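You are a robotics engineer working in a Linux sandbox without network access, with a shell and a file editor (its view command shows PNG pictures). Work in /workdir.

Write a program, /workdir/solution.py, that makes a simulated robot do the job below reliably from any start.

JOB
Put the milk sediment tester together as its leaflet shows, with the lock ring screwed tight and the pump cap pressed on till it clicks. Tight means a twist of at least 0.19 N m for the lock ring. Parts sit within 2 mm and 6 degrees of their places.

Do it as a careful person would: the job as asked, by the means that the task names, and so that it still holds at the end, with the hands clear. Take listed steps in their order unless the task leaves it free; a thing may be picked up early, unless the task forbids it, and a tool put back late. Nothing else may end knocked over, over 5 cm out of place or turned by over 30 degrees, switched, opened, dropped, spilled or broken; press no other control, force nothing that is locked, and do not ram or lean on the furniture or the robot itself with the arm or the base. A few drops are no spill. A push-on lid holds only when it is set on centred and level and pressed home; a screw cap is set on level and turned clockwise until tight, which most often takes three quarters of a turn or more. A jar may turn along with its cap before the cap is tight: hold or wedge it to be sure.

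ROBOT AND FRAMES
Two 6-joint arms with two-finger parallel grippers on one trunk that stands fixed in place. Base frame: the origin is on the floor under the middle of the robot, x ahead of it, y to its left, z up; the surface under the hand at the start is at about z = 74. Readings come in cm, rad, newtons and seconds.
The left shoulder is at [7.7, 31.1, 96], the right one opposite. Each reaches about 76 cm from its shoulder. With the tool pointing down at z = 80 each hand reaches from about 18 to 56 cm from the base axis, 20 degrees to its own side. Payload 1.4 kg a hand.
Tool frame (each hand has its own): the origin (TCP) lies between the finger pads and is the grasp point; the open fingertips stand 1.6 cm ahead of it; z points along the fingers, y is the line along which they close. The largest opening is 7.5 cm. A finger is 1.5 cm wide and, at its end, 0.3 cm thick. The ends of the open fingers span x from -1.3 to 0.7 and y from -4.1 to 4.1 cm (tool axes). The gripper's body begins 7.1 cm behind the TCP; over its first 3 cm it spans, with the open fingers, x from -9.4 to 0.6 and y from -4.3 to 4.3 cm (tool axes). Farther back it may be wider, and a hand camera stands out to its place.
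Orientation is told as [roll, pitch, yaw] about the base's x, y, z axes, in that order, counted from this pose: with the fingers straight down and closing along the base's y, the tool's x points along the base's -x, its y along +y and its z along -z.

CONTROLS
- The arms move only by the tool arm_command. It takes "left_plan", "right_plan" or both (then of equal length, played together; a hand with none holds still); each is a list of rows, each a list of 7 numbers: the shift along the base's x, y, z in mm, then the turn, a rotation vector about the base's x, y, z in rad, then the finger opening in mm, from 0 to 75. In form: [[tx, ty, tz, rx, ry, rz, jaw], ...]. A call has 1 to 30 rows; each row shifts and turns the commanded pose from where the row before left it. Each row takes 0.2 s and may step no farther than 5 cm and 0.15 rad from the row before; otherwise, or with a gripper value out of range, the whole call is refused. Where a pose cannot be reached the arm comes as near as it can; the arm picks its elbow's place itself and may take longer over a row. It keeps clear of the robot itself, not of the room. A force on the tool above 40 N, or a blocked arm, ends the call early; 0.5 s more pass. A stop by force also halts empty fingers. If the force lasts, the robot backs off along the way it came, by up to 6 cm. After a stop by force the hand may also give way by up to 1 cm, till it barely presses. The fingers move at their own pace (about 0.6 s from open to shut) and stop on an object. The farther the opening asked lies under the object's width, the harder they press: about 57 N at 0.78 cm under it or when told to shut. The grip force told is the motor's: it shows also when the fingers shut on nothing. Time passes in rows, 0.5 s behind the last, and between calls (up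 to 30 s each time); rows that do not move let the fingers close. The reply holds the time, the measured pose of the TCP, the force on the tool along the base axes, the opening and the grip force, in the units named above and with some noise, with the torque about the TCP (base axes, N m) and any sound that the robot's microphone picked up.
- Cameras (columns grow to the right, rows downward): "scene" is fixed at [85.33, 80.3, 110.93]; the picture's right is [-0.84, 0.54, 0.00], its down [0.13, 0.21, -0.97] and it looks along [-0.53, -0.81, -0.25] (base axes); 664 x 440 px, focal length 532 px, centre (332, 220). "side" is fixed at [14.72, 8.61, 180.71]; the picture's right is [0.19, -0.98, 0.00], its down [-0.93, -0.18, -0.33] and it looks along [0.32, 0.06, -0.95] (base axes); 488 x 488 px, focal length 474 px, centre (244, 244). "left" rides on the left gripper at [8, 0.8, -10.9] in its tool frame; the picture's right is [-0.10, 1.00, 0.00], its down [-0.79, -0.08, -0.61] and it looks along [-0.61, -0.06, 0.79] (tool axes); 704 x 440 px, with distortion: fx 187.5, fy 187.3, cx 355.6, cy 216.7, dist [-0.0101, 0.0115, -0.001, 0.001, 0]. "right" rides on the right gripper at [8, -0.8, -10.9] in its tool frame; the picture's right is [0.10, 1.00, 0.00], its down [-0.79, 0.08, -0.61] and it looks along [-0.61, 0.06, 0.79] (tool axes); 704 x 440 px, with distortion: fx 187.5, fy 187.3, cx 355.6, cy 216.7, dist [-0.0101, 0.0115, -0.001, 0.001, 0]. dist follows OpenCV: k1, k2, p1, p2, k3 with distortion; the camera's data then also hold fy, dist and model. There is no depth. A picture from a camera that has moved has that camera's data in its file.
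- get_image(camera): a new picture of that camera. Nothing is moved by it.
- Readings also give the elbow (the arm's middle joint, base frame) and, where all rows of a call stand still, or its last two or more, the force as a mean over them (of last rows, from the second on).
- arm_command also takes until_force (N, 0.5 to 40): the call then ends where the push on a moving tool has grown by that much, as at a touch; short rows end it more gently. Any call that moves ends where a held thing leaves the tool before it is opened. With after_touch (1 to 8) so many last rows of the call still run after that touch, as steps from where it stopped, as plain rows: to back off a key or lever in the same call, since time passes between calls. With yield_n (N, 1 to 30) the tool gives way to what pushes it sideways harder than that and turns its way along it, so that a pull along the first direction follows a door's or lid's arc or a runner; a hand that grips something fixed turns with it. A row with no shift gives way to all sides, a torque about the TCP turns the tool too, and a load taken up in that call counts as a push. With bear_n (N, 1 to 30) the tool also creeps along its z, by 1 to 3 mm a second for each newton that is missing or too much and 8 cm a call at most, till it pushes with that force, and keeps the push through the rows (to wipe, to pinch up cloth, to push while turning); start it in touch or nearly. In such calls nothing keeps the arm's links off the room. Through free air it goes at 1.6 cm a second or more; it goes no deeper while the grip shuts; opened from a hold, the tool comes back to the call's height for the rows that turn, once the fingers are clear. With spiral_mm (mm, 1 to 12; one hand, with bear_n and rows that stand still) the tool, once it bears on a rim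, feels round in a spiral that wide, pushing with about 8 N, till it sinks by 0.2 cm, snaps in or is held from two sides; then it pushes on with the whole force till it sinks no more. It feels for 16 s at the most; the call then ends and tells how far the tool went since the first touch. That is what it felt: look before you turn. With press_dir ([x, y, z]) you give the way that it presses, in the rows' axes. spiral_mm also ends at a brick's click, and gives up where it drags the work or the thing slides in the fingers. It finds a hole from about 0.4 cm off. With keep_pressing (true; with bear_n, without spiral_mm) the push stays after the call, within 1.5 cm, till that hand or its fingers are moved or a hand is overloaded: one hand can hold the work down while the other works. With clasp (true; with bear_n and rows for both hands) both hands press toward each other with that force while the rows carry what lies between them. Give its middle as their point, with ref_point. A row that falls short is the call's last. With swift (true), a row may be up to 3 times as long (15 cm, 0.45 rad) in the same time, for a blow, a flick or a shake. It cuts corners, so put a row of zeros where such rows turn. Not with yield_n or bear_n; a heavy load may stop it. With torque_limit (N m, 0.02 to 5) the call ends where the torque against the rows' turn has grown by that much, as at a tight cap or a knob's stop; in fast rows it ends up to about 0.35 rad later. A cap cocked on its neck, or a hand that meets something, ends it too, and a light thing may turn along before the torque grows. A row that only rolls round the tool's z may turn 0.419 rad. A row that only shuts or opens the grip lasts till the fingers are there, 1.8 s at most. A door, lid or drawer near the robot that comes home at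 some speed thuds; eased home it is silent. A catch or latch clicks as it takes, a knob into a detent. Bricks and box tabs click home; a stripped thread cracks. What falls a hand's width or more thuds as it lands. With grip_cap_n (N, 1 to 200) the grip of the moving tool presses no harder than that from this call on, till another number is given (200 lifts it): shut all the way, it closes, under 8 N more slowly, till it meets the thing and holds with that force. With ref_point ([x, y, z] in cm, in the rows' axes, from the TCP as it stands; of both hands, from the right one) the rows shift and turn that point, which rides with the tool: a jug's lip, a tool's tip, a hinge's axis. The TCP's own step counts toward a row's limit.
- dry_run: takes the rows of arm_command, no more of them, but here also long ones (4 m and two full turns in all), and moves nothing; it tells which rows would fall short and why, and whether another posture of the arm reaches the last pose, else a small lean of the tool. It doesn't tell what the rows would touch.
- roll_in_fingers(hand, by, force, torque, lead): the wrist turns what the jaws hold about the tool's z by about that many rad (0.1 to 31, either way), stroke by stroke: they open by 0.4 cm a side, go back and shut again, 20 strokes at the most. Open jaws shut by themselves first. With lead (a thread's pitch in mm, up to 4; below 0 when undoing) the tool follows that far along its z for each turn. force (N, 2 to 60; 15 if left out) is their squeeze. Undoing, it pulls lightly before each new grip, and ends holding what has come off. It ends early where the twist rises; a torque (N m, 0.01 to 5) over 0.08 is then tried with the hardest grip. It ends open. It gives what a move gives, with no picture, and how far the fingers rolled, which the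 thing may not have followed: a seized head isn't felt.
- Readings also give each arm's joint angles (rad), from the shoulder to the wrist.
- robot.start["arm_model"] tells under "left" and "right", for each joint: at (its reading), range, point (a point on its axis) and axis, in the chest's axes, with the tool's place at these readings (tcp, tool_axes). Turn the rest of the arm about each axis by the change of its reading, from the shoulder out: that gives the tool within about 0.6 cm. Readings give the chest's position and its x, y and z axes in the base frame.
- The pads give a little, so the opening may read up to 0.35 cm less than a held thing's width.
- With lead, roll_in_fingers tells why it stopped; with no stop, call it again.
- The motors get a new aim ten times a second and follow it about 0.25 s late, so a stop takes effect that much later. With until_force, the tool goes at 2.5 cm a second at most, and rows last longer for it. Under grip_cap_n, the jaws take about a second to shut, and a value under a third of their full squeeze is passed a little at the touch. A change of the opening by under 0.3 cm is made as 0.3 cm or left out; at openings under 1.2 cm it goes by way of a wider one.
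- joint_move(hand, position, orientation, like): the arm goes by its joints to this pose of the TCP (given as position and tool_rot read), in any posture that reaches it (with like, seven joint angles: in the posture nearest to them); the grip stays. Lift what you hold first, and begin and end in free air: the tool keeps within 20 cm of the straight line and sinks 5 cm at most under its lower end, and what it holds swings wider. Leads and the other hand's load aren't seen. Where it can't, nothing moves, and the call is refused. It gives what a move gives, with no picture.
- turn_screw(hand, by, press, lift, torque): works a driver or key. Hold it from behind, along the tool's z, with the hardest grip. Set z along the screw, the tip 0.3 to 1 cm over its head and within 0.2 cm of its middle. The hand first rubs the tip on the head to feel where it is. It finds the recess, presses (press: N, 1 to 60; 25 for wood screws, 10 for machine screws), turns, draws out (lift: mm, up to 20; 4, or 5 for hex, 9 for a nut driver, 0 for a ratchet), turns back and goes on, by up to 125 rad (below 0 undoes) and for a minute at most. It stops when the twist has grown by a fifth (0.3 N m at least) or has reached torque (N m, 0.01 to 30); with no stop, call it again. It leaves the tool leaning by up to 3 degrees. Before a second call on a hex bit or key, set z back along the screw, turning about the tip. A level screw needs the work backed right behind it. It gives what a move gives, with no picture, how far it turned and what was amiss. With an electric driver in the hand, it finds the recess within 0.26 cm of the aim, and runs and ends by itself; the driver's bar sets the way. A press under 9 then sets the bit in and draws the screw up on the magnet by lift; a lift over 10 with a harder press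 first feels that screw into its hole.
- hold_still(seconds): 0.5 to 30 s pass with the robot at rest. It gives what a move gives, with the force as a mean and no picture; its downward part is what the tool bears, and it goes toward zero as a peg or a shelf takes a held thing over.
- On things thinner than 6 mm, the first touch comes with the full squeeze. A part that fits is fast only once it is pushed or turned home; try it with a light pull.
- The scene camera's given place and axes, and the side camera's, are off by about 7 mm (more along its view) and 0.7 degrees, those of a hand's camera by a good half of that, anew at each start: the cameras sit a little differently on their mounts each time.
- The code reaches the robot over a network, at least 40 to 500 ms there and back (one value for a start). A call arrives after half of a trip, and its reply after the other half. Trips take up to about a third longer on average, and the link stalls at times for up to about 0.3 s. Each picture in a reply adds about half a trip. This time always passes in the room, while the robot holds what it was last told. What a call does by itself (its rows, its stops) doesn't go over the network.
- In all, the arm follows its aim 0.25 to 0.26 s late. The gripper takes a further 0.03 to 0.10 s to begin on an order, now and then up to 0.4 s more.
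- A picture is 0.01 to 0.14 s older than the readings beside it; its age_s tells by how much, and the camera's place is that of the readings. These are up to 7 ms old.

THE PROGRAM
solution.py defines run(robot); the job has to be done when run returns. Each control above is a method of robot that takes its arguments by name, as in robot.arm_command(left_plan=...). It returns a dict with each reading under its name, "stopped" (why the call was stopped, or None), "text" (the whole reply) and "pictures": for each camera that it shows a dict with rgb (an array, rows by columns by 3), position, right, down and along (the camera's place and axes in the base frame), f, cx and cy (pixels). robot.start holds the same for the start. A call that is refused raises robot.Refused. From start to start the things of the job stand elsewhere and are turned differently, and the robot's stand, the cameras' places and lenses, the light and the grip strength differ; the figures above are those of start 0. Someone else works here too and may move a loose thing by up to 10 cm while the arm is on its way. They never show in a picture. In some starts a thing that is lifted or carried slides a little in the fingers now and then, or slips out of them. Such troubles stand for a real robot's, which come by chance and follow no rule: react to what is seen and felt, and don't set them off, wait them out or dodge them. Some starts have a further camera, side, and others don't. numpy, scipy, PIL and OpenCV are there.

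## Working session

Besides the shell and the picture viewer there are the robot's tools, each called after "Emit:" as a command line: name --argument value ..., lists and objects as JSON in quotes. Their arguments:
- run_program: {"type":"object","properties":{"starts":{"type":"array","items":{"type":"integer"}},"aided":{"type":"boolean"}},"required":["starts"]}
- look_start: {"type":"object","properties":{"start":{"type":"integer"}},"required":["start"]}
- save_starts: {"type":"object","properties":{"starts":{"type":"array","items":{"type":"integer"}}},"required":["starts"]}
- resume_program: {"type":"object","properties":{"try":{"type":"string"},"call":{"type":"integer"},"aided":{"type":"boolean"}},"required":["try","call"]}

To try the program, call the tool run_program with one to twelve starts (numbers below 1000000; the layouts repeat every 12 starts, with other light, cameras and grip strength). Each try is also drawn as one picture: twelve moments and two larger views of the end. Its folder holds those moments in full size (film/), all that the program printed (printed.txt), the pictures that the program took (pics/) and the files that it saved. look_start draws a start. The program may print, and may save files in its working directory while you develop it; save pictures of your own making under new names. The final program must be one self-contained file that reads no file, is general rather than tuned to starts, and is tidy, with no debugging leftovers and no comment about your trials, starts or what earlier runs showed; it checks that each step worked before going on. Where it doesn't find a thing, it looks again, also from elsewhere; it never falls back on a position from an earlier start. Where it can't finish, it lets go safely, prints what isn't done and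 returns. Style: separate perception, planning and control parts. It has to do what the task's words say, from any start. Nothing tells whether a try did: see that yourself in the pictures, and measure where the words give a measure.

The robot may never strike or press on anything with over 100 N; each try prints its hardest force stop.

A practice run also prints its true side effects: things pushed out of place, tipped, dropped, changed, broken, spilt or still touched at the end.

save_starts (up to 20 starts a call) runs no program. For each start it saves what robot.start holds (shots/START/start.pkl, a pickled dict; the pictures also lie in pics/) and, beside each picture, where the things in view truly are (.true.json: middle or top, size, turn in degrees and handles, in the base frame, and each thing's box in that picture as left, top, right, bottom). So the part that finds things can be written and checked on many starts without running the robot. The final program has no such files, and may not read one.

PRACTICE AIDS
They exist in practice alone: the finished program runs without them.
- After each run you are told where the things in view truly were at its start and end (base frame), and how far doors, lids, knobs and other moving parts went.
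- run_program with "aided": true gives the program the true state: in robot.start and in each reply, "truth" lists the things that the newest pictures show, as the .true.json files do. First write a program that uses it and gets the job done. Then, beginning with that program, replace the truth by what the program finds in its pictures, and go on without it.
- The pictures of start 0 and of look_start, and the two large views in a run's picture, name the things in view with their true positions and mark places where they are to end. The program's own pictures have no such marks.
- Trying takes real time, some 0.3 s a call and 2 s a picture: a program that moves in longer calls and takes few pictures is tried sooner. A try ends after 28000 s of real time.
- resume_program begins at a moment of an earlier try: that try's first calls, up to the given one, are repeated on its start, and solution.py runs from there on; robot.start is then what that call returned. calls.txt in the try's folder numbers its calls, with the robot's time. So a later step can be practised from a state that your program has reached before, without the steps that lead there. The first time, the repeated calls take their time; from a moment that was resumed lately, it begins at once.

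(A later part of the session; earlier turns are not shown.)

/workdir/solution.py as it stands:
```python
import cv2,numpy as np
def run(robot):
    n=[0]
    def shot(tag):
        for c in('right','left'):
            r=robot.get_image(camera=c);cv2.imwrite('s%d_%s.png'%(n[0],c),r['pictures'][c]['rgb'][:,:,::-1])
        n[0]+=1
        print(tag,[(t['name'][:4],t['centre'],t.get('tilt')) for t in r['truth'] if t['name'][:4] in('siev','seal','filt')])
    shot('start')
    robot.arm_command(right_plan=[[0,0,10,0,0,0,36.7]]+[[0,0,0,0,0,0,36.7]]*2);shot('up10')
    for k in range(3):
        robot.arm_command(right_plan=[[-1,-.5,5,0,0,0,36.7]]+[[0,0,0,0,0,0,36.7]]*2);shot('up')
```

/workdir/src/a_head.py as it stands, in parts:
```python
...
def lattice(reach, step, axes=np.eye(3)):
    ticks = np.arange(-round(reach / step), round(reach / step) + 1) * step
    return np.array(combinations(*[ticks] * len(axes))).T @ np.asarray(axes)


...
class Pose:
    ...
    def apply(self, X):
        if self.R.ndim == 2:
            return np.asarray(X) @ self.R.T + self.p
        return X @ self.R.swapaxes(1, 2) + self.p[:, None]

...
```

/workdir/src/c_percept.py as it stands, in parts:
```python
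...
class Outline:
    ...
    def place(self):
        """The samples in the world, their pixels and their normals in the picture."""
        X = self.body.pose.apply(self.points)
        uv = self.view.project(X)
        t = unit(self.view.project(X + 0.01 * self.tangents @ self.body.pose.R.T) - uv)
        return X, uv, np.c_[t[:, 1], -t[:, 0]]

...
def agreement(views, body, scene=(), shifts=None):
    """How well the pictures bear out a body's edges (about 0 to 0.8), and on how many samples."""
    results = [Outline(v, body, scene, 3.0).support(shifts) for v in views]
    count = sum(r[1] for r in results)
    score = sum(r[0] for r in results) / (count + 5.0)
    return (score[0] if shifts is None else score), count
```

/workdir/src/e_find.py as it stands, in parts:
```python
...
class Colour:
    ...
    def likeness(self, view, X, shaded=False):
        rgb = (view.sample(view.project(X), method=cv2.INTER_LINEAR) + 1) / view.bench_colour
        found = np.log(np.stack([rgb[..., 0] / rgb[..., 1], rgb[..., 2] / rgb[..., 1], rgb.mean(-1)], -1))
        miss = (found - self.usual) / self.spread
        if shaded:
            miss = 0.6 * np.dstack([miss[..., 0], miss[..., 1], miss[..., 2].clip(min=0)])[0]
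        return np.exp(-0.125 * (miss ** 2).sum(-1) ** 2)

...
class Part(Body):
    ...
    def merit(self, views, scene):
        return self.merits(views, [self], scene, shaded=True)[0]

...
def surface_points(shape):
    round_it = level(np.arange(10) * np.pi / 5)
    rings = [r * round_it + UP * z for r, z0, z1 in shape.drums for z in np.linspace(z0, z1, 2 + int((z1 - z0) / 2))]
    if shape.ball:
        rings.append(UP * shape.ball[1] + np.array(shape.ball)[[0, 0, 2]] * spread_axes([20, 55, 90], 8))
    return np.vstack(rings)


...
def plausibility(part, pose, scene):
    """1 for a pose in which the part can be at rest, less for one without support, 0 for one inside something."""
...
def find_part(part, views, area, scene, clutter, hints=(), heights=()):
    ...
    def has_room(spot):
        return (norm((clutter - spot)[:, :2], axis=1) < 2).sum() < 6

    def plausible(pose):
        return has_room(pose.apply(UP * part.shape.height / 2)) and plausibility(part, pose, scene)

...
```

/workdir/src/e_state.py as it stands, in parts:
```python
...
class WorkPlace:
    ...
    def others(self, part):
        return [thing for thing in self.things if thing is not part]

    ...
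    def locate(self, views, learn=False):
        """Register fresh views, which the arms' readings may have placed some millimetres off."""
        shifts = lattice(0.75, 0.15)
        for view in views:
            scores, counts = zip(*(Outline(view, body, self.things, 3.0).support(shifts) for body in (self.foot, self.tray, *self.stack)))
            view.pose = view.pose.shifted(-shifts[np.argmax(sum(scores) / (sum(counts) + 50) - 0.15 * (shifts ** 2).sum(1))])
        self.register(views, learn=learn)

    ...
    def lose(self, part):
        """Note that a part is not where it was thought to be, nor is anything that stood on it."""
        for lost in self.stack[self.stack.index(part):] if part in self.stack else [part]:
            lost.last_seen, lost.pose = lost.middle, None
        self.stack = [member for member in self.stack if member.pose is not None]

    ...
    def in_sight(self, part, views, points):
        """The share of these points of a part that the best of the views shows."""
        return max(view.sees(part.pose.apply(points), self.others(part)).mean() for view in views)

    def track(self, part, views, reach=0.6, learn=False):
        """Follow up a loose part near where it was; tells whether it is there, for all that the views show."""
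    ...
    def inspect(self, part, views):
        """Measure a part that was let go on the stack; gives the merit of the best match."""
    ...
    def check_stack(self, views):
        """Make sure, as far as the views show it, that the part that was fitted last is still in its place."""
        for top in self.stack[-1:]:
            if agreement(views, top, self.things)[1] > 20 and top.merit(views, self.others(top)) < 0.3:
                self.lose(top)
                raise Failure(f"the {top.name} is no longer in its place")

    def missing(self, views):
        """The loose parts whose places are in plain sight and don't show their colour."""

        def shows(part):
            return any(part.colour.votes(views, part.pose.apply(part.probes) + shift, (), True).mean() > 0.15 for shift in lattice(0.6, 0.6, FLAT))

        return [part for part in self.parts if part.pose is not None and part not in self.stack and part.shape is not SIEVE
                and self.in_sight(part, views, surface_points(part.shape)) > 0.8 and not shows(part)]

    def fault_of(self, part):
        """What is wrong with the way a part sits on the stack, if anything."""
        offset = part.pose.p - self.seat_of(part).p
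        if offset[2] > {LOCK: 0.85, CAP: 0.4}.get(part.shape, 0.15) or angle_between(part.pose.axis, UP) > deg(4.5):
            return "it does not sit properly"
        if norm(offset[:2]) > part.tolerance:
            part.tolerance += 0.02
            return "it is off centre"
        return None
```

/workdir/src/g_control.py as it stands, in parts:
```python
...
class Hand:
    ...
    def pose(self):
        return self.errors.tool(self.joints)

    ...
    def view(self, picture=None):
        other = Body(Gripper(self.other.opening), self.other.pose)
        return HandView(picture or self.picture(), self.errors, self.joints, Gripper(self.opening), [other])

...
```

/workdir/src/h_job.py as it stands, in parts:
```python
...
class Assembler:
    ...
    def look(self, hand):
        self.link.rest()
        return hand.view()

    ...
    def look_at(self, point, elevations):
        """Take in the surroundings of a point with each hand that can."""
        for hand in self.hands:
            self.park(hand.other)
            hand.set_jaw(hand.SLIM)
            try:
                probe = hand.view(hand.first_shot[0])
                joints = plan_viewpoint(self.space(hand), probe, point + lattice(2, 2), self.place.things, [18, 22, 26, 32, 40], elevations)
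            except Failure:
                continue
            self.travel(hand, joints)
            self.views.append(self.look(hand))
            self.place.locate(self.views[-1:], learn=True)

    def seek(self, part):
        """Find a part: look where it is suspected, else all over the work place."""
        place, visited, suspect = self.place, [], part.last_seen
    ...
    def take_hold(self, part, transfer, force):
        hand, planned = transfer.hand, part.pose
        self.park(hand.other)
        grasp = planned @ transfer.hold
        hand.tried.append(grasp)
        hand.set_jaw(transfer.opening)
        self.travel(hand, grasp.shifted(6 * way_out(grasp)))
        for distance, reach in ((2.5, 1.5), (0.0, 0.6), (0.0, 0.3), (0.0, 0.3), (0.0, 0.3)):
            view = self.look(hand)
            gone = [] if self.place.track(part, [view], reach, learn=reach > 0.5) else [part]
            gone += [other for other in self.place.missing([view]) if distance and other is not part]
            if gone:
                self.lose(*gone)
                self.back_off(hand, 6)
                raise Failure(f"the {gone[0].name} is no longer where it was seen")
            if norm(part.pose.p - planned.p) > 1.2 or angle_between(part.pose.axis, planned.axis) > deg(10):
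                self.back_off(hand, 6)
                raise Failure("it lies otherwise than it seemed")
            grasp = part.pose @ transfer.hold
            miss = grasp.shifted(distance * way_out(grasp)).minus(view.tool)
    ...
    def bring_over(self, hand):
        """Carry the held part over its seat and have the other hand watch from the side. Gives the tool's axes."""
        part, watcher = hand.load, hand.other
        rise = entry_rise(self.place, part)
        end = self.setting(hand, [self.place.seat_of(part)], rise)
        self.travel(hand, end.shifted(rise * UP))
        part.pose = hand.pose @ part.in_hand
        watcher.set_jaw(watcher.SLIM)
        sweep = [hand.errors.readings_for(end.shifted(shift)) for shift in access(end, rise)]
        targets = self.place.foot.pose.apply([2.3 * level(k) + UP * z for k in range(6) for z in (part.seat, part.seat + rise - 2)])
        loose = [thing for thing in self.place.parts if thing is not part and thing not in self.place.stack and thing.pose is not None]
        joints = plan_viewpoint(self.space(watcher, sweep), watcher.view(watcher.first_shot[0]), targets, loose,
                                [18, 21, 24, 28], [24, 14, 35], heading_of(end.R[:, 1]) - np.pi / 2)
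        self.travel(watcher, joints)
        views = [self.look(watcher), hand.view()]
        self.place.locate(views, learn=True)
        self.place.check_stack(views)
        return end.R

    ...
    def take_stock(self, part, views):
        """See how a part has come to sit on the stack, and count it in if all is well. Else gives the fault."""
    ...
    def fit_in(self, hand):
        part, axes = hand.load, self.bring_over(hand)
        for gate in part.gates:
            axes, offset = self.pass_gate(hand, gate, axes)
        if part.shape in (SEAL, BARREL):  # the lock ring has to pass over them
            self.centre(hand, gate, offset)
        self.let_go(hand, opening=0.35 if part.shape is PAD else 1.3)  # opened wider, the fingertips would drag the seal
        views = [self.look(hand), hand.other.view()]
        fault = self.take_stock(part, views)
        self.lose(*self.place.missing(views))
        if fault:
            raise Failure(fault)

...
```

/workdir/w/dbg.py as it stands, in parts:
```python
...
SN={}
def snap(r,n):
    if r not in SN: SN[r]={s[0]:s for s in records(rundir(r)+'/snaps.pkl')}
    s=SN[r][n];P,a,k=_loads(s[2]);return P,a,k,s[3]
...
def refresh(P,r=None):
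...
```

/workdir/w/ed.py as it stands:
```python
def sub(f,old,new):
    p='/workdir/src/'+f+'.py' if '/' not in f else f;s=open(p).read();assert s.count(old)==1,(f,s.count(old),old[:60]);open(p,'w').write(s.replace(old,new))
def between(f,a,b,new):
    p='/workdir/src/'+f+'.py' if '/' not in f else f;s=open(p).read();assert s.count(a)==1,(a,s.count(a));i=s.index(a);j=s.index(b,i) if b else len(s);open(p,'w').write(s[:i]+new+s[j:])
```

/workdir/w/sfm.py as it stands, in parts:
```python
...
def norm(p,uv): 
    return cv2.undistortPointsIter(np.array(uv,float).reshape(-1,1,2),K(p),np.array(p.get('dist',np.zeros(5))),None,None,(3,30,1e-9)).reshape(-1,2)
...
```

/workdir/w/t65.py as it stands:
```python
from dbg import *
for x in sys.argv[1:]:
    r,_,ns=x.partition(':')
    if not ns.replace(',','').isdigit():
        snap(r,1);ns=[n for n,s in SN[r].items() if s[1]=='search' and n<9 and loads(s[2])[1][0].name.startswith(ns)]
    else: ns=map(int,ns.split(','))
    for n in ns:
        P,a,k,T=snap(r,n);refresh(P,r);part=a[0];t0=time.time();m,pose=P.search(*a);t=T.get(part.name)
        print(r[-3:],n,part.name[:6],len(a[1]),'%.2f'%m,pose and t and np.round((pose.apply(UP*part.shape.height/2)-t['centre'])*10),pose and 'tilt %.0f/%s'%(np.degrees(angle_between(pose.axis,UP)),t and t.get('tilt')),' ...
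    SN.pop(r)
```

```bash
cd /workdir/w; python - <<'E'
from ed import *
sub('e_find','return has_room(pose.apply(UP * part.shape.height / 2)) and plausibility(part, pose, scene)','return all(has_room(pose.apply(UP * z)) for z in np.linspace(0, part.shape.height, 3)) and plausibility(part, pose, scene)')
E
export OMP_NUM_THREADS=1 OPENBLAS_NUM_THREADS=1; (python t65.py 046_start226:110 046_start{225,226,227,228,229,230}:tester 045_start{206,216,217,219}:tester > o1.txt &  python t65.py 046_start{231,232,233,235,236,237}:tester 045_start{220,221,223,224}:tester > o2.txt; wait); cat o1.txt o2.txt; grep "#[2-7] search tester" ../runs/04[56]*/log.txt | awk '{printf "%s:%s ",substr($1,18,3),$8}'
```

```text
226 110 tester 2 0.73 [12. -6.  3.] tilt 96/92 20s
225 7 tester 12 1.17 [-2.  0. -1.] tilt 0/0 1s
226 7 tester 12 0.75 [-1. -1. -1.] tilt 0/0 49s
227 7 tester 12 1.16 [-0.  1.  0.] tilt 0/0 2s
228 7 tester 12 1.07 [-0. -1.  1.] tilt 0/0 2s
229 7 tester 12 0.91 [ 1.  1. -1.] tilt 0/0 2s
230 7 tester 12 1.03 [-1.  3. -0.] tilt 0/0 2s
206 7 tester 12 1.00 [ 1.  2. -0.] tilt 0/0 2s
216 7 tester 12 1.10 [-0. -1.  1.] tilt 0/0 2s
217 7 tester 12 0.95 [ 0.  0. -0.] tilt 0/0 2s
219 7 tester 12 1.22 [0. 2. 0.] tilt 0/0 2s
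231 7 tester 12 1.15 [0. 1. 0.] tilt 0/0 2s
232 7 tester 12 1.14 [ 0.  1. -0.] tilt 0/0 2s
233 7 tester 12 0.64 [ 1.  1. -1.] tilt 2/0 34s
235 7 tester 12 1.15 [-1. -0.  1.] tilt 0/0 2s
236 7 tester 12 1.13 [ 0. -1.  0.] tilt 0/0 2s
237 7 tester 12 1.15 [-1. -0. -1.] tilt 0/0 2s
220 7 tester 12 1.12 [ 1.  1. -0.] tilt 0/0 2s
221 7 tester 12 0.69 [-1.  1.  0.] tilt 0/0 41s
223 7 tester 12 1.08 [-1. -0.  0.] tilt 0/0 2s
224 7 tester 12 1.25 [-0. -1. -0.] tilt 0/0 2s
206:1.00 216:1.10 217:0.95 219:1.22 220:1.12 221:0.69 223:1.08 224:1.25 225:1.17 226:0.75 227:1.16 228:1.07 229:0.91 230:1.03 231:1.15 232:1.14 233:0.64 235:1.15 236:1.13 237:1.15 
```

```bash
cd /workdir/w; export OMP_NUM_THREADS=1 OPENBLAS_NUM_THREADS=1; cat > t77.py <<'E'
from dbg import *
for r in sys.argv[1:]:
    snap(r,1);out=[]
    for n,s in list(SN[r].items())[:125]:
        if s[1] not in('inspect','track'): continue
        P,a,k,T=snap(r,n);refresh(P);part,views=a[:2]
        if s[1]=='track':
            if a[2]<.5: continue
            P.track(*a,**k)
        else:
            m=P.inspect(part,views)
            if m<.55: P.lose(part)
            if P.stack:
                top=P.stack[-1];c=agreement(views,top,P.things)[1];mm=top.merit(views,P.others(top))
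                if c>12 and mm<.75: out.append('#%d top %s %.2f/%d'%(n,top.name[:4],mm,c))
        for p in P.missing(views):
            if p is not part: out.append('#%d MISS %s(%.1f)'%(n,p.name[:4],norm(p.middle-T[p.name]['centre'])))
    print(r[-3:],*out,flush=True);SN.pop(r)
E
(python t77.py 046_start{225,226,228,229,230} 045_start{206,216,217,219} > o1.txt &  python t77.py 046_start{231,232,233,235,236,237} 045_start{220,221,223,224} > o2.txt; wait); cat o1.txt o2.txt | cut -c1-400
```

```text
225 #103 top test 0.37/482
226
228 #67 top test 0.46/471
229 #83 top test 0.46/491
230 #75 top test 0.62/432
206 #76 top test 0.61/436
216 #52 MISS pump(0.0) #68 top test 0.60/433
217 #82 top test 0.55/483
219 #76 top test 0.66/474 #89 top lock 0.63/75
231 #68 top test 0.62/463 #76 top lock 0.72/59
232 #88 top test 0.56/481 #117 top lock 0.70/148
233 #83 top test 0.42/446
235 #46 top seal -0.02/200 #47 top seal -0.01/258
236 #95 top test 0.50/467
237 #100 top test 0.60/475
220 #30 top drai 0.74/157 #78 top test 0.46/488
221 #86 top test 0.63/443 #97 top lock 0.55/108
223 #76 top test 0.48/468
224 #94 top test 0.67/499
```

```bash
cd /workdir/w; export OMP_NUM_THREADS=1 OPENBLAS_NUM_THREADS=1; cat > e5.py <<'E'
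from ed import *
between('e_state','    def missing(self, views):','    def fault_of(','''    def missing(self, view):
        """The loose parts whose places are in plain sight and don't show their colour."""

        def is_missing(part):
            probes = part.pose.apply(part.probes) + lattice(0.6, 0.6, FLAT)[:, None]
            return (self.in_sight(part, [view], surface_points(part.shape)) > 0.9
                    and max(part.colour.likeness(view, X, shaded=True).mean() for X in probes) < 0.15)

        return [part for part in self.parts if part.pose is not None and part not in self.stack and part.shape is not SIEVE and is_missing(part)]

''')
sub('h_job','self.place.missing([view]) if distance','self.place.missing(view) if distance')
sub('h_job','''        views = [self.look(hand), hand.other.view()]
        fault = self.take_stock(part, views)
        self.lose(*self.place.missing(views))
''','''        view = self.look(hand)
        fault = self.take_stock(part, [view, hand.other.view()])
        self.lose(*(other for other in self.place.missing(view) if other is not part))
''')
sub('h_job','''        self.place.check_stack(views)
        fault =''','''        if part.shape in (SIEVE, SEAL, PAD):  # the light part under it may have been knocked away
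            self.place.check_stack(views)
        fault =''')
sub('h_job','''            self.place.locate(self.views[-1:], learn=True)
''','''            self.place.locate(self.views[-1:], learn=True)
            for part in self.place.missing(self.views[-1]):
                self.place.lose(part)
''')
E
python e5.py; cat > t77.py <<'E'
from dbg import *
for r in sys.argv[1:]:
    snap(r,1);out=[];cnt=0
    for n,s in list(SN[r].items())[:100]:
        if s[1] not in('inspect','track','search') or n<8: continue
        P,a,k,T=snap(r,n);refresh(P);part,views=a[:2]
        if s[1]=='track' and a[2]<.5: continue
        if s[1]=='search': views=views[-2:]
        else: P.locate(views)
        for v in views:
            cnt+=1
            for p in P.missing(v):
                if p is not part: out.append('#%d MISS %s(%.1f)'%(n,p.name[:4],norm(p.middle-T[p.name]['centre'])))
    print(r[-3:],cnt,*out,flush=True);SN.pop(r)
E
(python t77.py 046_start{225,226,228,229,230} 045_start{206,216,217,219} > o1.txt &  python t77.py 046_start{231,232,233,235,236,237} 045_start{220,221,223,224} > o2.txt; wait); cat o1.txt o2.txt | cut -c1-400
```

```text
225 44
226 69
228 32
229 42
230 36
206 34
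216 37 #52 MISS pump(0.0)
217 40
219 32
231 32
232 32
233 40
235 24
236 32
237 44
220 57
221 37
223 34
224 28
```

```bash
cd /workdir; ls; wc -l src/*; cat w/build.sh; ls runs | tail -20
```

```text
__pycache__
pics
runs
shots
solution.py
src
start0
w
   154 src/a_head.py
   365 src/b_models.py
   233 src/c_percept.py
   177 src/d_calib.py
   305 src/e_find.py
   232 src/e_state.py
   365 src/f_plan.py
   210 src/g_control.py
   456 src/h_job.py
  2497 total
#!/bin/bash
# build.sh final | dev [resume checkpoint] [extra file]
cd /workdir
cat src/*.py > solution.py
if [ "$1" = dev ]; then
  cat w/hooks.py >> solution.py
  [ -n "$3" ] && cat "$3" >> solution.py
  if [ -n "$2" ]; then echo "def run(robot): _run(robot,'$2')" >> solution.py; else echo "def run(robot): _run(robot)" >> solution.py; fi
fi
python3 -m py_compile solution.py
045_start219
045_start220
045_start221
045_start223
045_start224
046_start225
046_start226
046_start227
046_start228
046_start229
046_start230
046_start231
046_start232
046_start233
046_start235
046_start236
046_start237
047_start235
048_start235
049_start235
```

```bash
cd /workdir; cat src/h_job.py
```

```text
# ======================================================================================
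# Control: the job
# ======================================================================================

class Assembler:
    # Poses from which the left hand takes in the bench: x, y, z, heading, tilt, lean. The right one mirrors them.
    SURVEY = [(31, 29, 96, 15, 10, 0), (37, 27, 92, -20, 28, -15), (36, 15, 92, 25, 15, 10),
              (33, 6, 94, -10, 16, 0), (37, 9, 93, -55, 30, 15), (30, 18, 99, -20, 35, -10)]
    PARKED = (29, 33, 99, 0, 12, 0)
    # Points, in the foot's frame, round which to look for a part that is lost.
    REGIONS = [(-8, 0, 1), (-3, -20, 1), (-3, 20, 1), (8, -10, 1), (8, 10, 1), (-14, -14, 1), (-14, 14, 1),
               (4, -33, 1), (4, 31, 1), (-12, -40, 1), (-12, 34, 1)]
    PATIENCE = 20  # steps for one part
    TWIST = 0.45  # N m beyond the joints' friction: well over the 0.19 that is asked for

    def __init__(self, robot):
        self.link, self.place = Link(robot), WorkPlace()
        self.hands = left, right = [Hand(self.link, name) for name in HANDS]
        left.other, right.other = right, left
        self.views = []  # taken since anything was last moved
        self.futile_searches = 0
        self.random = np.random.default_rng(0)  # varies the viewpoints of repeated searches

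    # ---- moving about

    def space(self, hand, other_joints=None):
        """The room for a hand; it stays over the height of any part whose place is unknown."""
        unknown = [max(part.shape.height, 2 * part.shape.radius) for part in self.place.parts if part.pose is None]
        other = ArmBulk(hand.other, hand.other.joints if other_joints is None else other_joints)
        return Space(hand, [*obstacles(self.place, hand.load), other], hand.opening, hand.load, BENCH + max([0, *unknown]))

    def travel(self, hand, goal):
        if isinstance(goal, Pose):
            goal = hand.errors.readings_for(goal)
        if np.abs(goal - hand.joints).max() < 0.03:
            return
        for joints in plan_route(self.space(hand), hand.joints, goal):
            hand.move([joints])
            if norm(hand.pose.p - hand.errors.tool(joints).p) > 1.0:
                hand.move([joints])
            if norm(hand.pose.p - hand.errors.tool(joints).p) > 2.0:
                raise Failure(f"the {hand.name} arm did not get where it was sent")

    def take_station(self, hand, station):
        x, y, z, heading, tilt, lean = station
        self.travel(hand, Pose((x, hand.side * y, z), tool_axes(deg(hand.side * heading), deg(tilt), deg(hand.side * lean))))

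    def park(self, hand):
        self.take_station(hand, self.PARKED)

    def look(self, hand):
        self.link.rest()
        return hand.view()

    # ---- finding things

    def survey(self):
        for hand in self.hands:
            hand.calibrate_camera()
            self.park(hand)
        for shift in ((0, 0, 0), (3, -4, 3)):
            for hand in self.hands:
                for station in self.SURVEY:
                    self.take_station(hand, np.add(station, (*shift, 0, 0, 0)))
                    self.views.append(self.look(hand))
                self.park(hand)
            if self.place.calibrate(self.views):
                break
        else:
            raise Failure("the tester's foot was not found")
        for part in sorted(self.place.parts, key=lambda part: -part.clarity):
            if part.shape is SIEVE:  # it has no colour of its own, and needs a closer look
                part.last_seen = self.place.sieve_post
            else:
                self.place.search(part, self.views)

    def lose(self, *parts):
        for part in parts:
            self.place.lose(part)
        self.views = []

    def look_at(self, point, elevations):
        """Take in the surroundings of a point with each hand that can."""
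        for hand in self.hands:
            self.park(hand.other)
            hand.set_jaw(hand.SLIM)
            try:
                probe = hand.view(hand.first_shot[0])
                joints = plan_viewpoint(self.space(hand), probe, point + lattice(2, 2), self.place.things, [18, 22, 26, 32, 40], elevations)
            except Failure:
                continue
            self.travel(hand, joints)
            self.views.append(self.look(hand))
            self.place.locate(self.views[-1:], learn=True)
            for part in self.place.missing(self.views[-1]):
                self.place.lose(part)

    def seek(self, part):
        """Find a part: look where it is suspected, else all over the work place."""
        place, visited, suspect = self.place, [], part.last_seen
        if part is place.next_part and place.is_near_tester(suspect):
            self.views = []
            self.look_at(place.seat_of(part).p + UP, [40, 55, 30])
            if len(self.views) > 1 and self.take_stock(part, self.views) is None or part.pose is not None:
                return
        regions = list(place.foot.pose.apply(np.add(self.REGIONS, self.random.uniform(-2, 2, 3) * (1, 1, 0))))
        while part.pose is None:
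            if suspect is None or any(norm(suspect - point) < 4 for point in visited):
                if not regions:
                    self.futile_searches += 1
                    raise (Failure if self.futile_searches < 3 else DeadEnd)(f"the {part.name} was not found")
                suspect = regions.pop(0)
            visited.append(suspect)
            self.look_at(suspect, [68, 55, 42, 30])
            merit, pose = place.search(part, self.views[-14:], max(0.73 - 0.03 * len(visited), 0.62))
            suspect = pose.p + part.heart(pose.axis) if merit > 0.45 and len(visited) < 12 else None
            if merit < 0.9 and suspect is not None and all(norm(suspect - point) >= 4 for point in visited):
                part.pose = None  # a fair match that was seen only from afar needs a closer look

    # ---- picking and setting down

    def take_hold(self, part, transfer, force):
        hand, planned = transfer.hand, part.pose
        self.park(hand.other)
        grasp = planned @ transfer.hold
        hand.tried.append(grasp)
        hand.set_jaw(transfer.opening)
        self.travel(hand, grasp.shifted(6 * way_out(grasp)))
        for distance, reach in ((2.5, 1.5), (0.0, 0.6), (0.0, 0.3), (0.0, 0.3), (0.0, 0.3)):
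            view = self.look(hand)
            gone = [] if self.place.track(part, [view], reach, learn=reach > 0.5) else [part]
            gone += [other for other in self.place.missing(view) if distance and other is not part]
            if gone:
                self.lose(*gone)
                self.back_off(hand, 6)
                raise Failure(f"the {gone[0].name} is no longer where it was seen")
            if norm(part.pose.p - planned.p) > 1.2 or angle_between(part.pose.axis, planned.axis) > deg(10):
                self.back_off(hand, 6)
                raise Failure("it lies otherwise than it seemed")
            grasp = part.pose @ transfer.hold
            miss = grasp.shifted(distance * way_out(grasp)).minus(view.tool)
            tolerance = np.array([0.12, 0.12, np.clip(0.08 * part.shape.height, 0.05, 0.15)]) + 0.1 * distance
            if (np.abs(miss[:3]) < tolerance + 0.04).all():
                break
            hand.settle(hand.pose.stepped(miss), tolerance)
        self.views, hand.load = [], part
        part.in_hand, part.doubt = hand.pose.inverse @ part.pose, 0.6
        hand.shut(force)
        if not hand.holds(part):
            part.grip.low = max(part.grip.low - 0.08, min(part.grip.low, 0.05))  # the next hold reaches farther down its side
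            raise Failure("the fingers missed it")

    def pick(self, part, transfer):
        self.take_hold(part, transfer, part.grip.force)
        transfer.hand.glide(transfer.hand.pose.shifted(3 * UP))
        self.measure_held(transfer.hand, [transfer.hand])

    def measure_held(self, hand, lookers):
        views = [looker.view() for looker in lookers]
        if not self.place.track_held(hand.load, views):
            raise Failure("it is not in the fingers as it should be")
        return views[0].tool

    def back_off(self, hand, distance):
        hand.shift(UP)  # takes up the joints' friction, which would keep the hand down while it begins to move sideways
        hand.glide(hand.pose.shifted(distance * way_out(hand.pose)), 1.5)

    def let_go(self, hand, distance=4, opening=1.3):
        part, hand.load = hand.load, None
        part.pose = hand.pose @ part.in_hand
        hand.set_jaw(max(hand.opening, part.grip.width) + opening)
        self.back_off(hand, distance)

    def setting(self, hand, goals, rise):
        space = Space(hand, obstacles(self.place, hand.load), hand.load.grip.width + 1.3)
        hand.tried.append(plan_setting(space, hand, hand.load, goals, rise))
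        return hand.tried[-1]

    def set_down(self, hand, goals):
        """Lay the held part on the bench."""
        part = hand.load
        self.park(hand.other)
        end = self.setting(hand, goals, 3)
        self.travel(hand, end.shifted(3 * UP))
        for height in (0.6, -0.1):
            view = hand.view()
            self.place.track_held(part, [view])
            room = min(lowest(Body(part.shape, end @ part.in_hand)) - BENCH, Space(hand, [], hand.opening).over_floor(end) + 0.1)
            hand.glide(hand.pose.stepped(end.shifted(UP * (height - room)).minus(view.tool)))
        self.let_go(hand)

    # ---- fitting

    def bring_over(self, hand):
        """Carry the held part over its seat and have the other hand watch from the side. Gives the tool's axes."""
        part, watcher = hand.load, hand.other
        rise = entry_rise(self.place, part)
        end = self.setting(hand, [self.place.seat_of(part)], rise)
        self.travel(hand, end.shifted(rise * UP))
        part.pose = hand.pose @ part.in_hand
        watcher.set_jaw(watcher.SLIM)
        sweep = [hand.errors.readings_for(end.shifted(shift)) for shift in access(end, rise)]
        targets = self.place.foot.pose.apply([2.3 * level(k) + UP * z for k in range(6) for z in (part.seat, part.seat + rise - 2)])
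        loose = [thing for thing in self.place.parts if thing is not part and thing not in self.place.stack and thing.pose is not None]
        joints = plan_viewpoint(self.space(watcher, sweep), watcher.view(watcher.first_shot[0]), targets, loose,
                                [18, 21, 24, 28], [24, 14, 35], heading_of(end.R[:, 1]) - np.pi / 2)
        self.travel(watcher, joints)
        views = [self.look(watcher), hand.view()]
        self.place.locate(views, learn=True)
        self.place.check_stack(views)
        return end.R

    def offset_from(self, hand, gate):
        """Measure, with both cameras, how the held part stands to a gate. Gives the tool's pose and the offset."""
        tool = self.measure_held(hand, [hand, hand.other])
        return tool, hand.load.pose.apply(UP * gate.own) - self.place.middle_of(gate)

    def line_up(self, hand, gate, axes):
        """Bring the held part upright and nearly in line over a gate. Gives the tool's axes for that, and the offset."""
        part = hand.load
        tilt = deg(1.8 if part.shape.height > 3 else 3)
        for _ in range(6):
            tool, offset = self.offset_from(hand, gate)
            if angle_between(axes @ part.in_hand.axis, UP) > tilt / 2:
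                axes = rot_between(axes @ part.in_hand.axis, UP) @ axes
            if norm(offset[:2]) < 0.3 and offset[2] > 0.3 and angle_between(part.pose.axis, UP) < tilt:
                return axes, offset
            over = self.place.middle_of(gate) + UP * max(offset[2], 1.0)
            goal = Pose(over - axes @ part.in_hand.apply(UP * gate.own), axes)
            hand.settle(hand.pose.stepped(goal.minus(tool)), (0.15, 0.15, 0.3))
        raise Failure("it can't be lined up")

    def pass_gate(self, hand, gate, axes):
        """Lower the held part through a gate, and try again until it is through."""
        part = hand.load
        for attempt in range(8):
            axes, offset = self.line_up(hand, gate, axes)
            # Fingertips that open inside the seal would throw it off; on the insert's rim they do no harm.
            full = min(gate.depth, part.room_under_fingers - {PAD: 0.13, SIEVE: 0}.get(part.shape, -np.inf))
            for depth in (min(-0.45, full - 0.25), full):
                if offset[2] > 0.15 - depth:
                    point = part.in_hand.apply(UP * gate.own)
                    hand.sink(point, hand.pose.apply(point) - offset, depth, gate.play)
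                    offset = self.offset_from(hand, gate)[1]
            centred = norm(offset[:2]) < 0.08 + 0.01 * attempt
            if offset[2] < -max(0.5 * full, 0.12) or centred and offset[2] < 0.15 - full:
                return axes, offset
            hand.lift(max(0.35 - offset[2] + part.shape.radius * norm(part.pose.axis[:2]), 0.2))
        raise Failure("it does not go in")

    def centre(self, hand, gate, offset):
        """Use the play of a part that is through its gate to bring it to the middle."""
        for _ in range(3):
            if norm(offset[:2]) > 0.08:
                hand.settle(hand.pose.shifted(-offset * (1, 1, 0)), (0.04, 0.04, 0.15))
                offset = self.offset_from(hand, gate)[1]

    def take_stock(self, part, views):
        """See how a part has come to sit on the stack, and count it in if all is well. Else gives the fault."""
        merit = self.place.inspect(part, views)
        if merit < 0.55:
            self.place.lose(part)
        if part.shape in (SIEVE, SEAL, PAD):  # the light part under it may have been knocked away
            self.place.check_stack(views)
        fault = "it is not on the tester" if part.pose is None else self.place.fault_of(part)
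        if fault is None:
            self.place.add_to_stack(part)
        return fault

    def fit_in(self, hand):
        part, axes = hand.load, self.bring_over(hand)
        for gate in part.gates:
            axes, offset = self.pass_gate(hand, gate, axes)
        if part.shape in (SEAL, BARREL):  # the lock ring has to pass over them
            self.centre(hand, gate, offset)
        self.let_go(hand, opening=0.35 if part.shape is PAD else 1.3)  # opened wider, the fingertips would drag the seal
        view = self.look(hand)
        fault = self.take_stock(part, [view, hand.other.view()])
        self.lose(*(other for other in self.place.missing(view) if other is not part))
        if fault:
            raise Failure(fault)

    def tamp(self, pad):
        """With the shut fingertips, press a lodged pad down lightly on its high side and draw it to the middle."""
        offset, slope = (pad.pose.p - self.place.foot.pose.p) * (1, 1, 0), pad.pose.axis * (1, 1, 0)
        spot = self.place.seat_of(pad).p + offset + UP * pad.shape.height - slope * min(8, 0.7 / (norm(slope) + 1e-6))
        hand, tool = plan_touch(self.place, pad, spot, self.hands)
        self.park(hand.other)
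        hand.shut(5)
        self.travel(hand, tool.shifted(2.5 * UP))
        self.place.locate([self.look(hand)])
        hand.sink(Gripper.TIP, spot, 0.3, 0.1)
        easy, goal = hand.strain, hand.pose.shifted(-offset)
        hand.shift(-0.3 * UP)
        hand.settle(goal, (0.06, 0.06, 0.5))
        hand.shift(easy - hand.strain + 0.3 * UP)
        hand.shift(0.6 * UP)
        hand.glide(hand.pose.shifted(4 * UP))
        if norm(slope) > 0.05:  # in coming down flat it tends to slide against the seal
            pad.tolerance = 0.1
        self.lose(pad)

    # ---- fastening

    def wind_up(self, hand, arc, axis_point, twist):
        """Follow an arc in small steps until the twist, measured at rest, is reached; tells whether it was."""
        for leg in zip(arc, arc[1:]):
            if hand.command(hand.steps(np.array(leg), 1.5) + [STILL] * 3):
                break
            if hand.twist(axis_point) > twist:
                return True
        return False

    def screw(self, ring):
        """Turn the ring clockwise, stroke by stroke, until it is down and tight."""
        hand, stroke = plan_strokes(self.place, ring, self.hands)
        self.park(hand.other)
        hand.set_jaw(7.5)
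        start = stroke[0].shifted(UP * (ring.pose.p[2] - BENCH))
        self.travel(hand, start.shifted(6 * way_out(start)))
        snug = False
        for count in range(round(500 / len(stroke.p))):
            view, friction = self.look(hand), min(abs(hand.twist(ring.pose.p)), 0.25)
            self.place.locate([view])
            self.place.register([view], [ring.believe((0.03, 0.03, 0.2), 0.01)], learn=count == 0)
            height = ring.pose.p[2] - self.place.foot.pose.p[2]
            hand.settle(hand.pose.stepped(stroke[0].shifted(UP * height).minus(view.tool)), (0.12, 0.12, 0.2))
            arc = hand.errors.readings_for(stroke.shifted(UP * (height - 0.1)))
            hand.shut(30)
            if not hand.holds(ring):
                break
            if not snug and height > ring.seat + 0.04:
                snug = bool(hand.command(hand.steps(arc, 1.5), torque_limit=self.TWIST))
            else:
                snug, ring.to_fasten = False, not self.wind_up(hand, arc, ring.pose.p, self.TWIST + friction)
            hand.set_jaw(7.5)
            if not ring.to_fasten:
                break
            hand.move(arc[norm(arc - hand.joints, axis=1).argmin()::-1], 2.0)
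        hand.set_jaw(7.5)
        self.back_off(hand, 6)
        if ring.to_fasten or height > ring.seat + 0.3:
            ring.to_fasten = True
            self.lose(ring)
            raise Failure("it is not down and tight")

    def press(self, cap):
        """Take the cap by its collar and push it straight down until it clicks, by setting the command beyond it."""
        transfer = plan_press(self.place, cap, self.hands)
        self.take_hold(cap, transfer, 40)
        hand, heard, force = transfer.hand, len(self.link.sounds), 0
        joints = hand.joints
        give = -0.01 * hand.arm.jacobian(joints + hand.errors.values[:6], cap.pose.p)[2] / hand.arm.STIFFNESS
        for push in range(7, 29, 3):
            stopped = hand.command(hand.steps(joints + np.outer([force, push], give), 0.8) + [STILL] * 3)
            force = 0 if stopped else push
            if stopped or len(self.link.sounds) > heard:
                break
        if force:
            hand.command(hand.steps(joints + np.outer([force, 0], give), 1.5) + [STILL] * 2)
        self.let_go(hand, 7)
        cap.to_fasten = not any("snap" in sound or "click" in sound for sound in self.link.sounds[heard:])
        if cap.to_fasten:
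            self.lose(cap)
            raise Failure("it did not click")

    # ---- the sequence

    def put_away(self, hand):
        """Lift the held part clear and lay it on the bench: squarely if that can be done, else as it is held."""
        part, place = hand.load, self.place
        part.pose = hand.pose @ part.in_hand
        offset = part.pose.p - place.seat_of(part).p
        at_tester = norm(offset[:2]) < 3
        hand.glide(hand.pose.shifted(UP * max(3, at_tester * (entry_rise(place, part) - offset[2]))))
        goals = list(stages(place, part, [hand]))
        try:
            self.set_down(hand, goals)
        except Failure:
            if hand.load is None or not hand.holds(part):
                raise
            self.set_down(hand, [on_bench(part.shape, goal.p, part.pose.axis) for goal in goals])
        if at_tester and place.stack:
            self.lose(place.stack[-1])

    def free_hands(self):
        """Lay down what a hand still holds, and note what one has lost."""
        for hand in self.hands:
            part = hand.load
            if part is not None and hand.holds(part):
                self.put_away(hand)
            elif part is not None:
                self.let_go(hand)
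                self.lose(part)
                part.last_seen[2] = BENCH + 1.5

    def advance(self):
        """Take the next step, from whatever state the work is in."""
        self.free_hands()
        lost, part = [part for part in self.place.parts if part.pose is None], self.place.next_part
        if lost:
            self.seek(lost[0])
        elif part in self.place.stack:
            (self.screw if part.shape is LOCK else self.press)(part)
        elif self.place.is_lodged(part):
            self.tamp(part)
        elif self.place.is_caught(part):
            raise DeadEnd(f"the {part.name} lies threaded on the drain tube, and can't be taken off it without force")
        else:
            part, transfer = plan_transfer(self.place, self.hands)
            if not np.isfinite(transfer.cost):
                self.place.widen_for(part)
                self.lose(part)
                raise Failure("there is no way to take hold of it")
            self.pick(part, transfer)
            if transfer.stage is None:
                self.fit_in(transfer.hand)
            else:
                self.set_down(transfer.hand, [transfer.stage])

    def assemble(self):
        attempts = collections.Counter()
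        while (part := self.place.next_part) is not None and attempts[part] < self.PATIENCE:
            attempts[part] += 1
            try:
                self.advance()
            except DeadEnd:
                raise
            except Exception as failure:  # whatever went wrong, the next step goes by what is seen and felt then
                print(f"{part.name}: {failure}")
            if part is not self.place.next_part:
                for hand in self.hands:
                    hand.tried.clear()

    def withdraw(self):
        for action in (self.free_hands, *(functools.partial(self.park, hand) for hand in self.hands * 2)):
            try:
                action()
            except Exception as failure:
                print(f"while withdrawing: {failure}")

    def run(self):
        try:
            self.survey()
            self.assemble()
        except Exception as failure:
            print(failure)
        self.withdraw()
        undone = [part.name for part in self.place.parts if part not in self.place.stack or part.to_fasten]
        print("Not done: " + ", ".join(undone) if undone else "The tester is assembled.")


def run(robot):
    Assembler(robot).run()
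```

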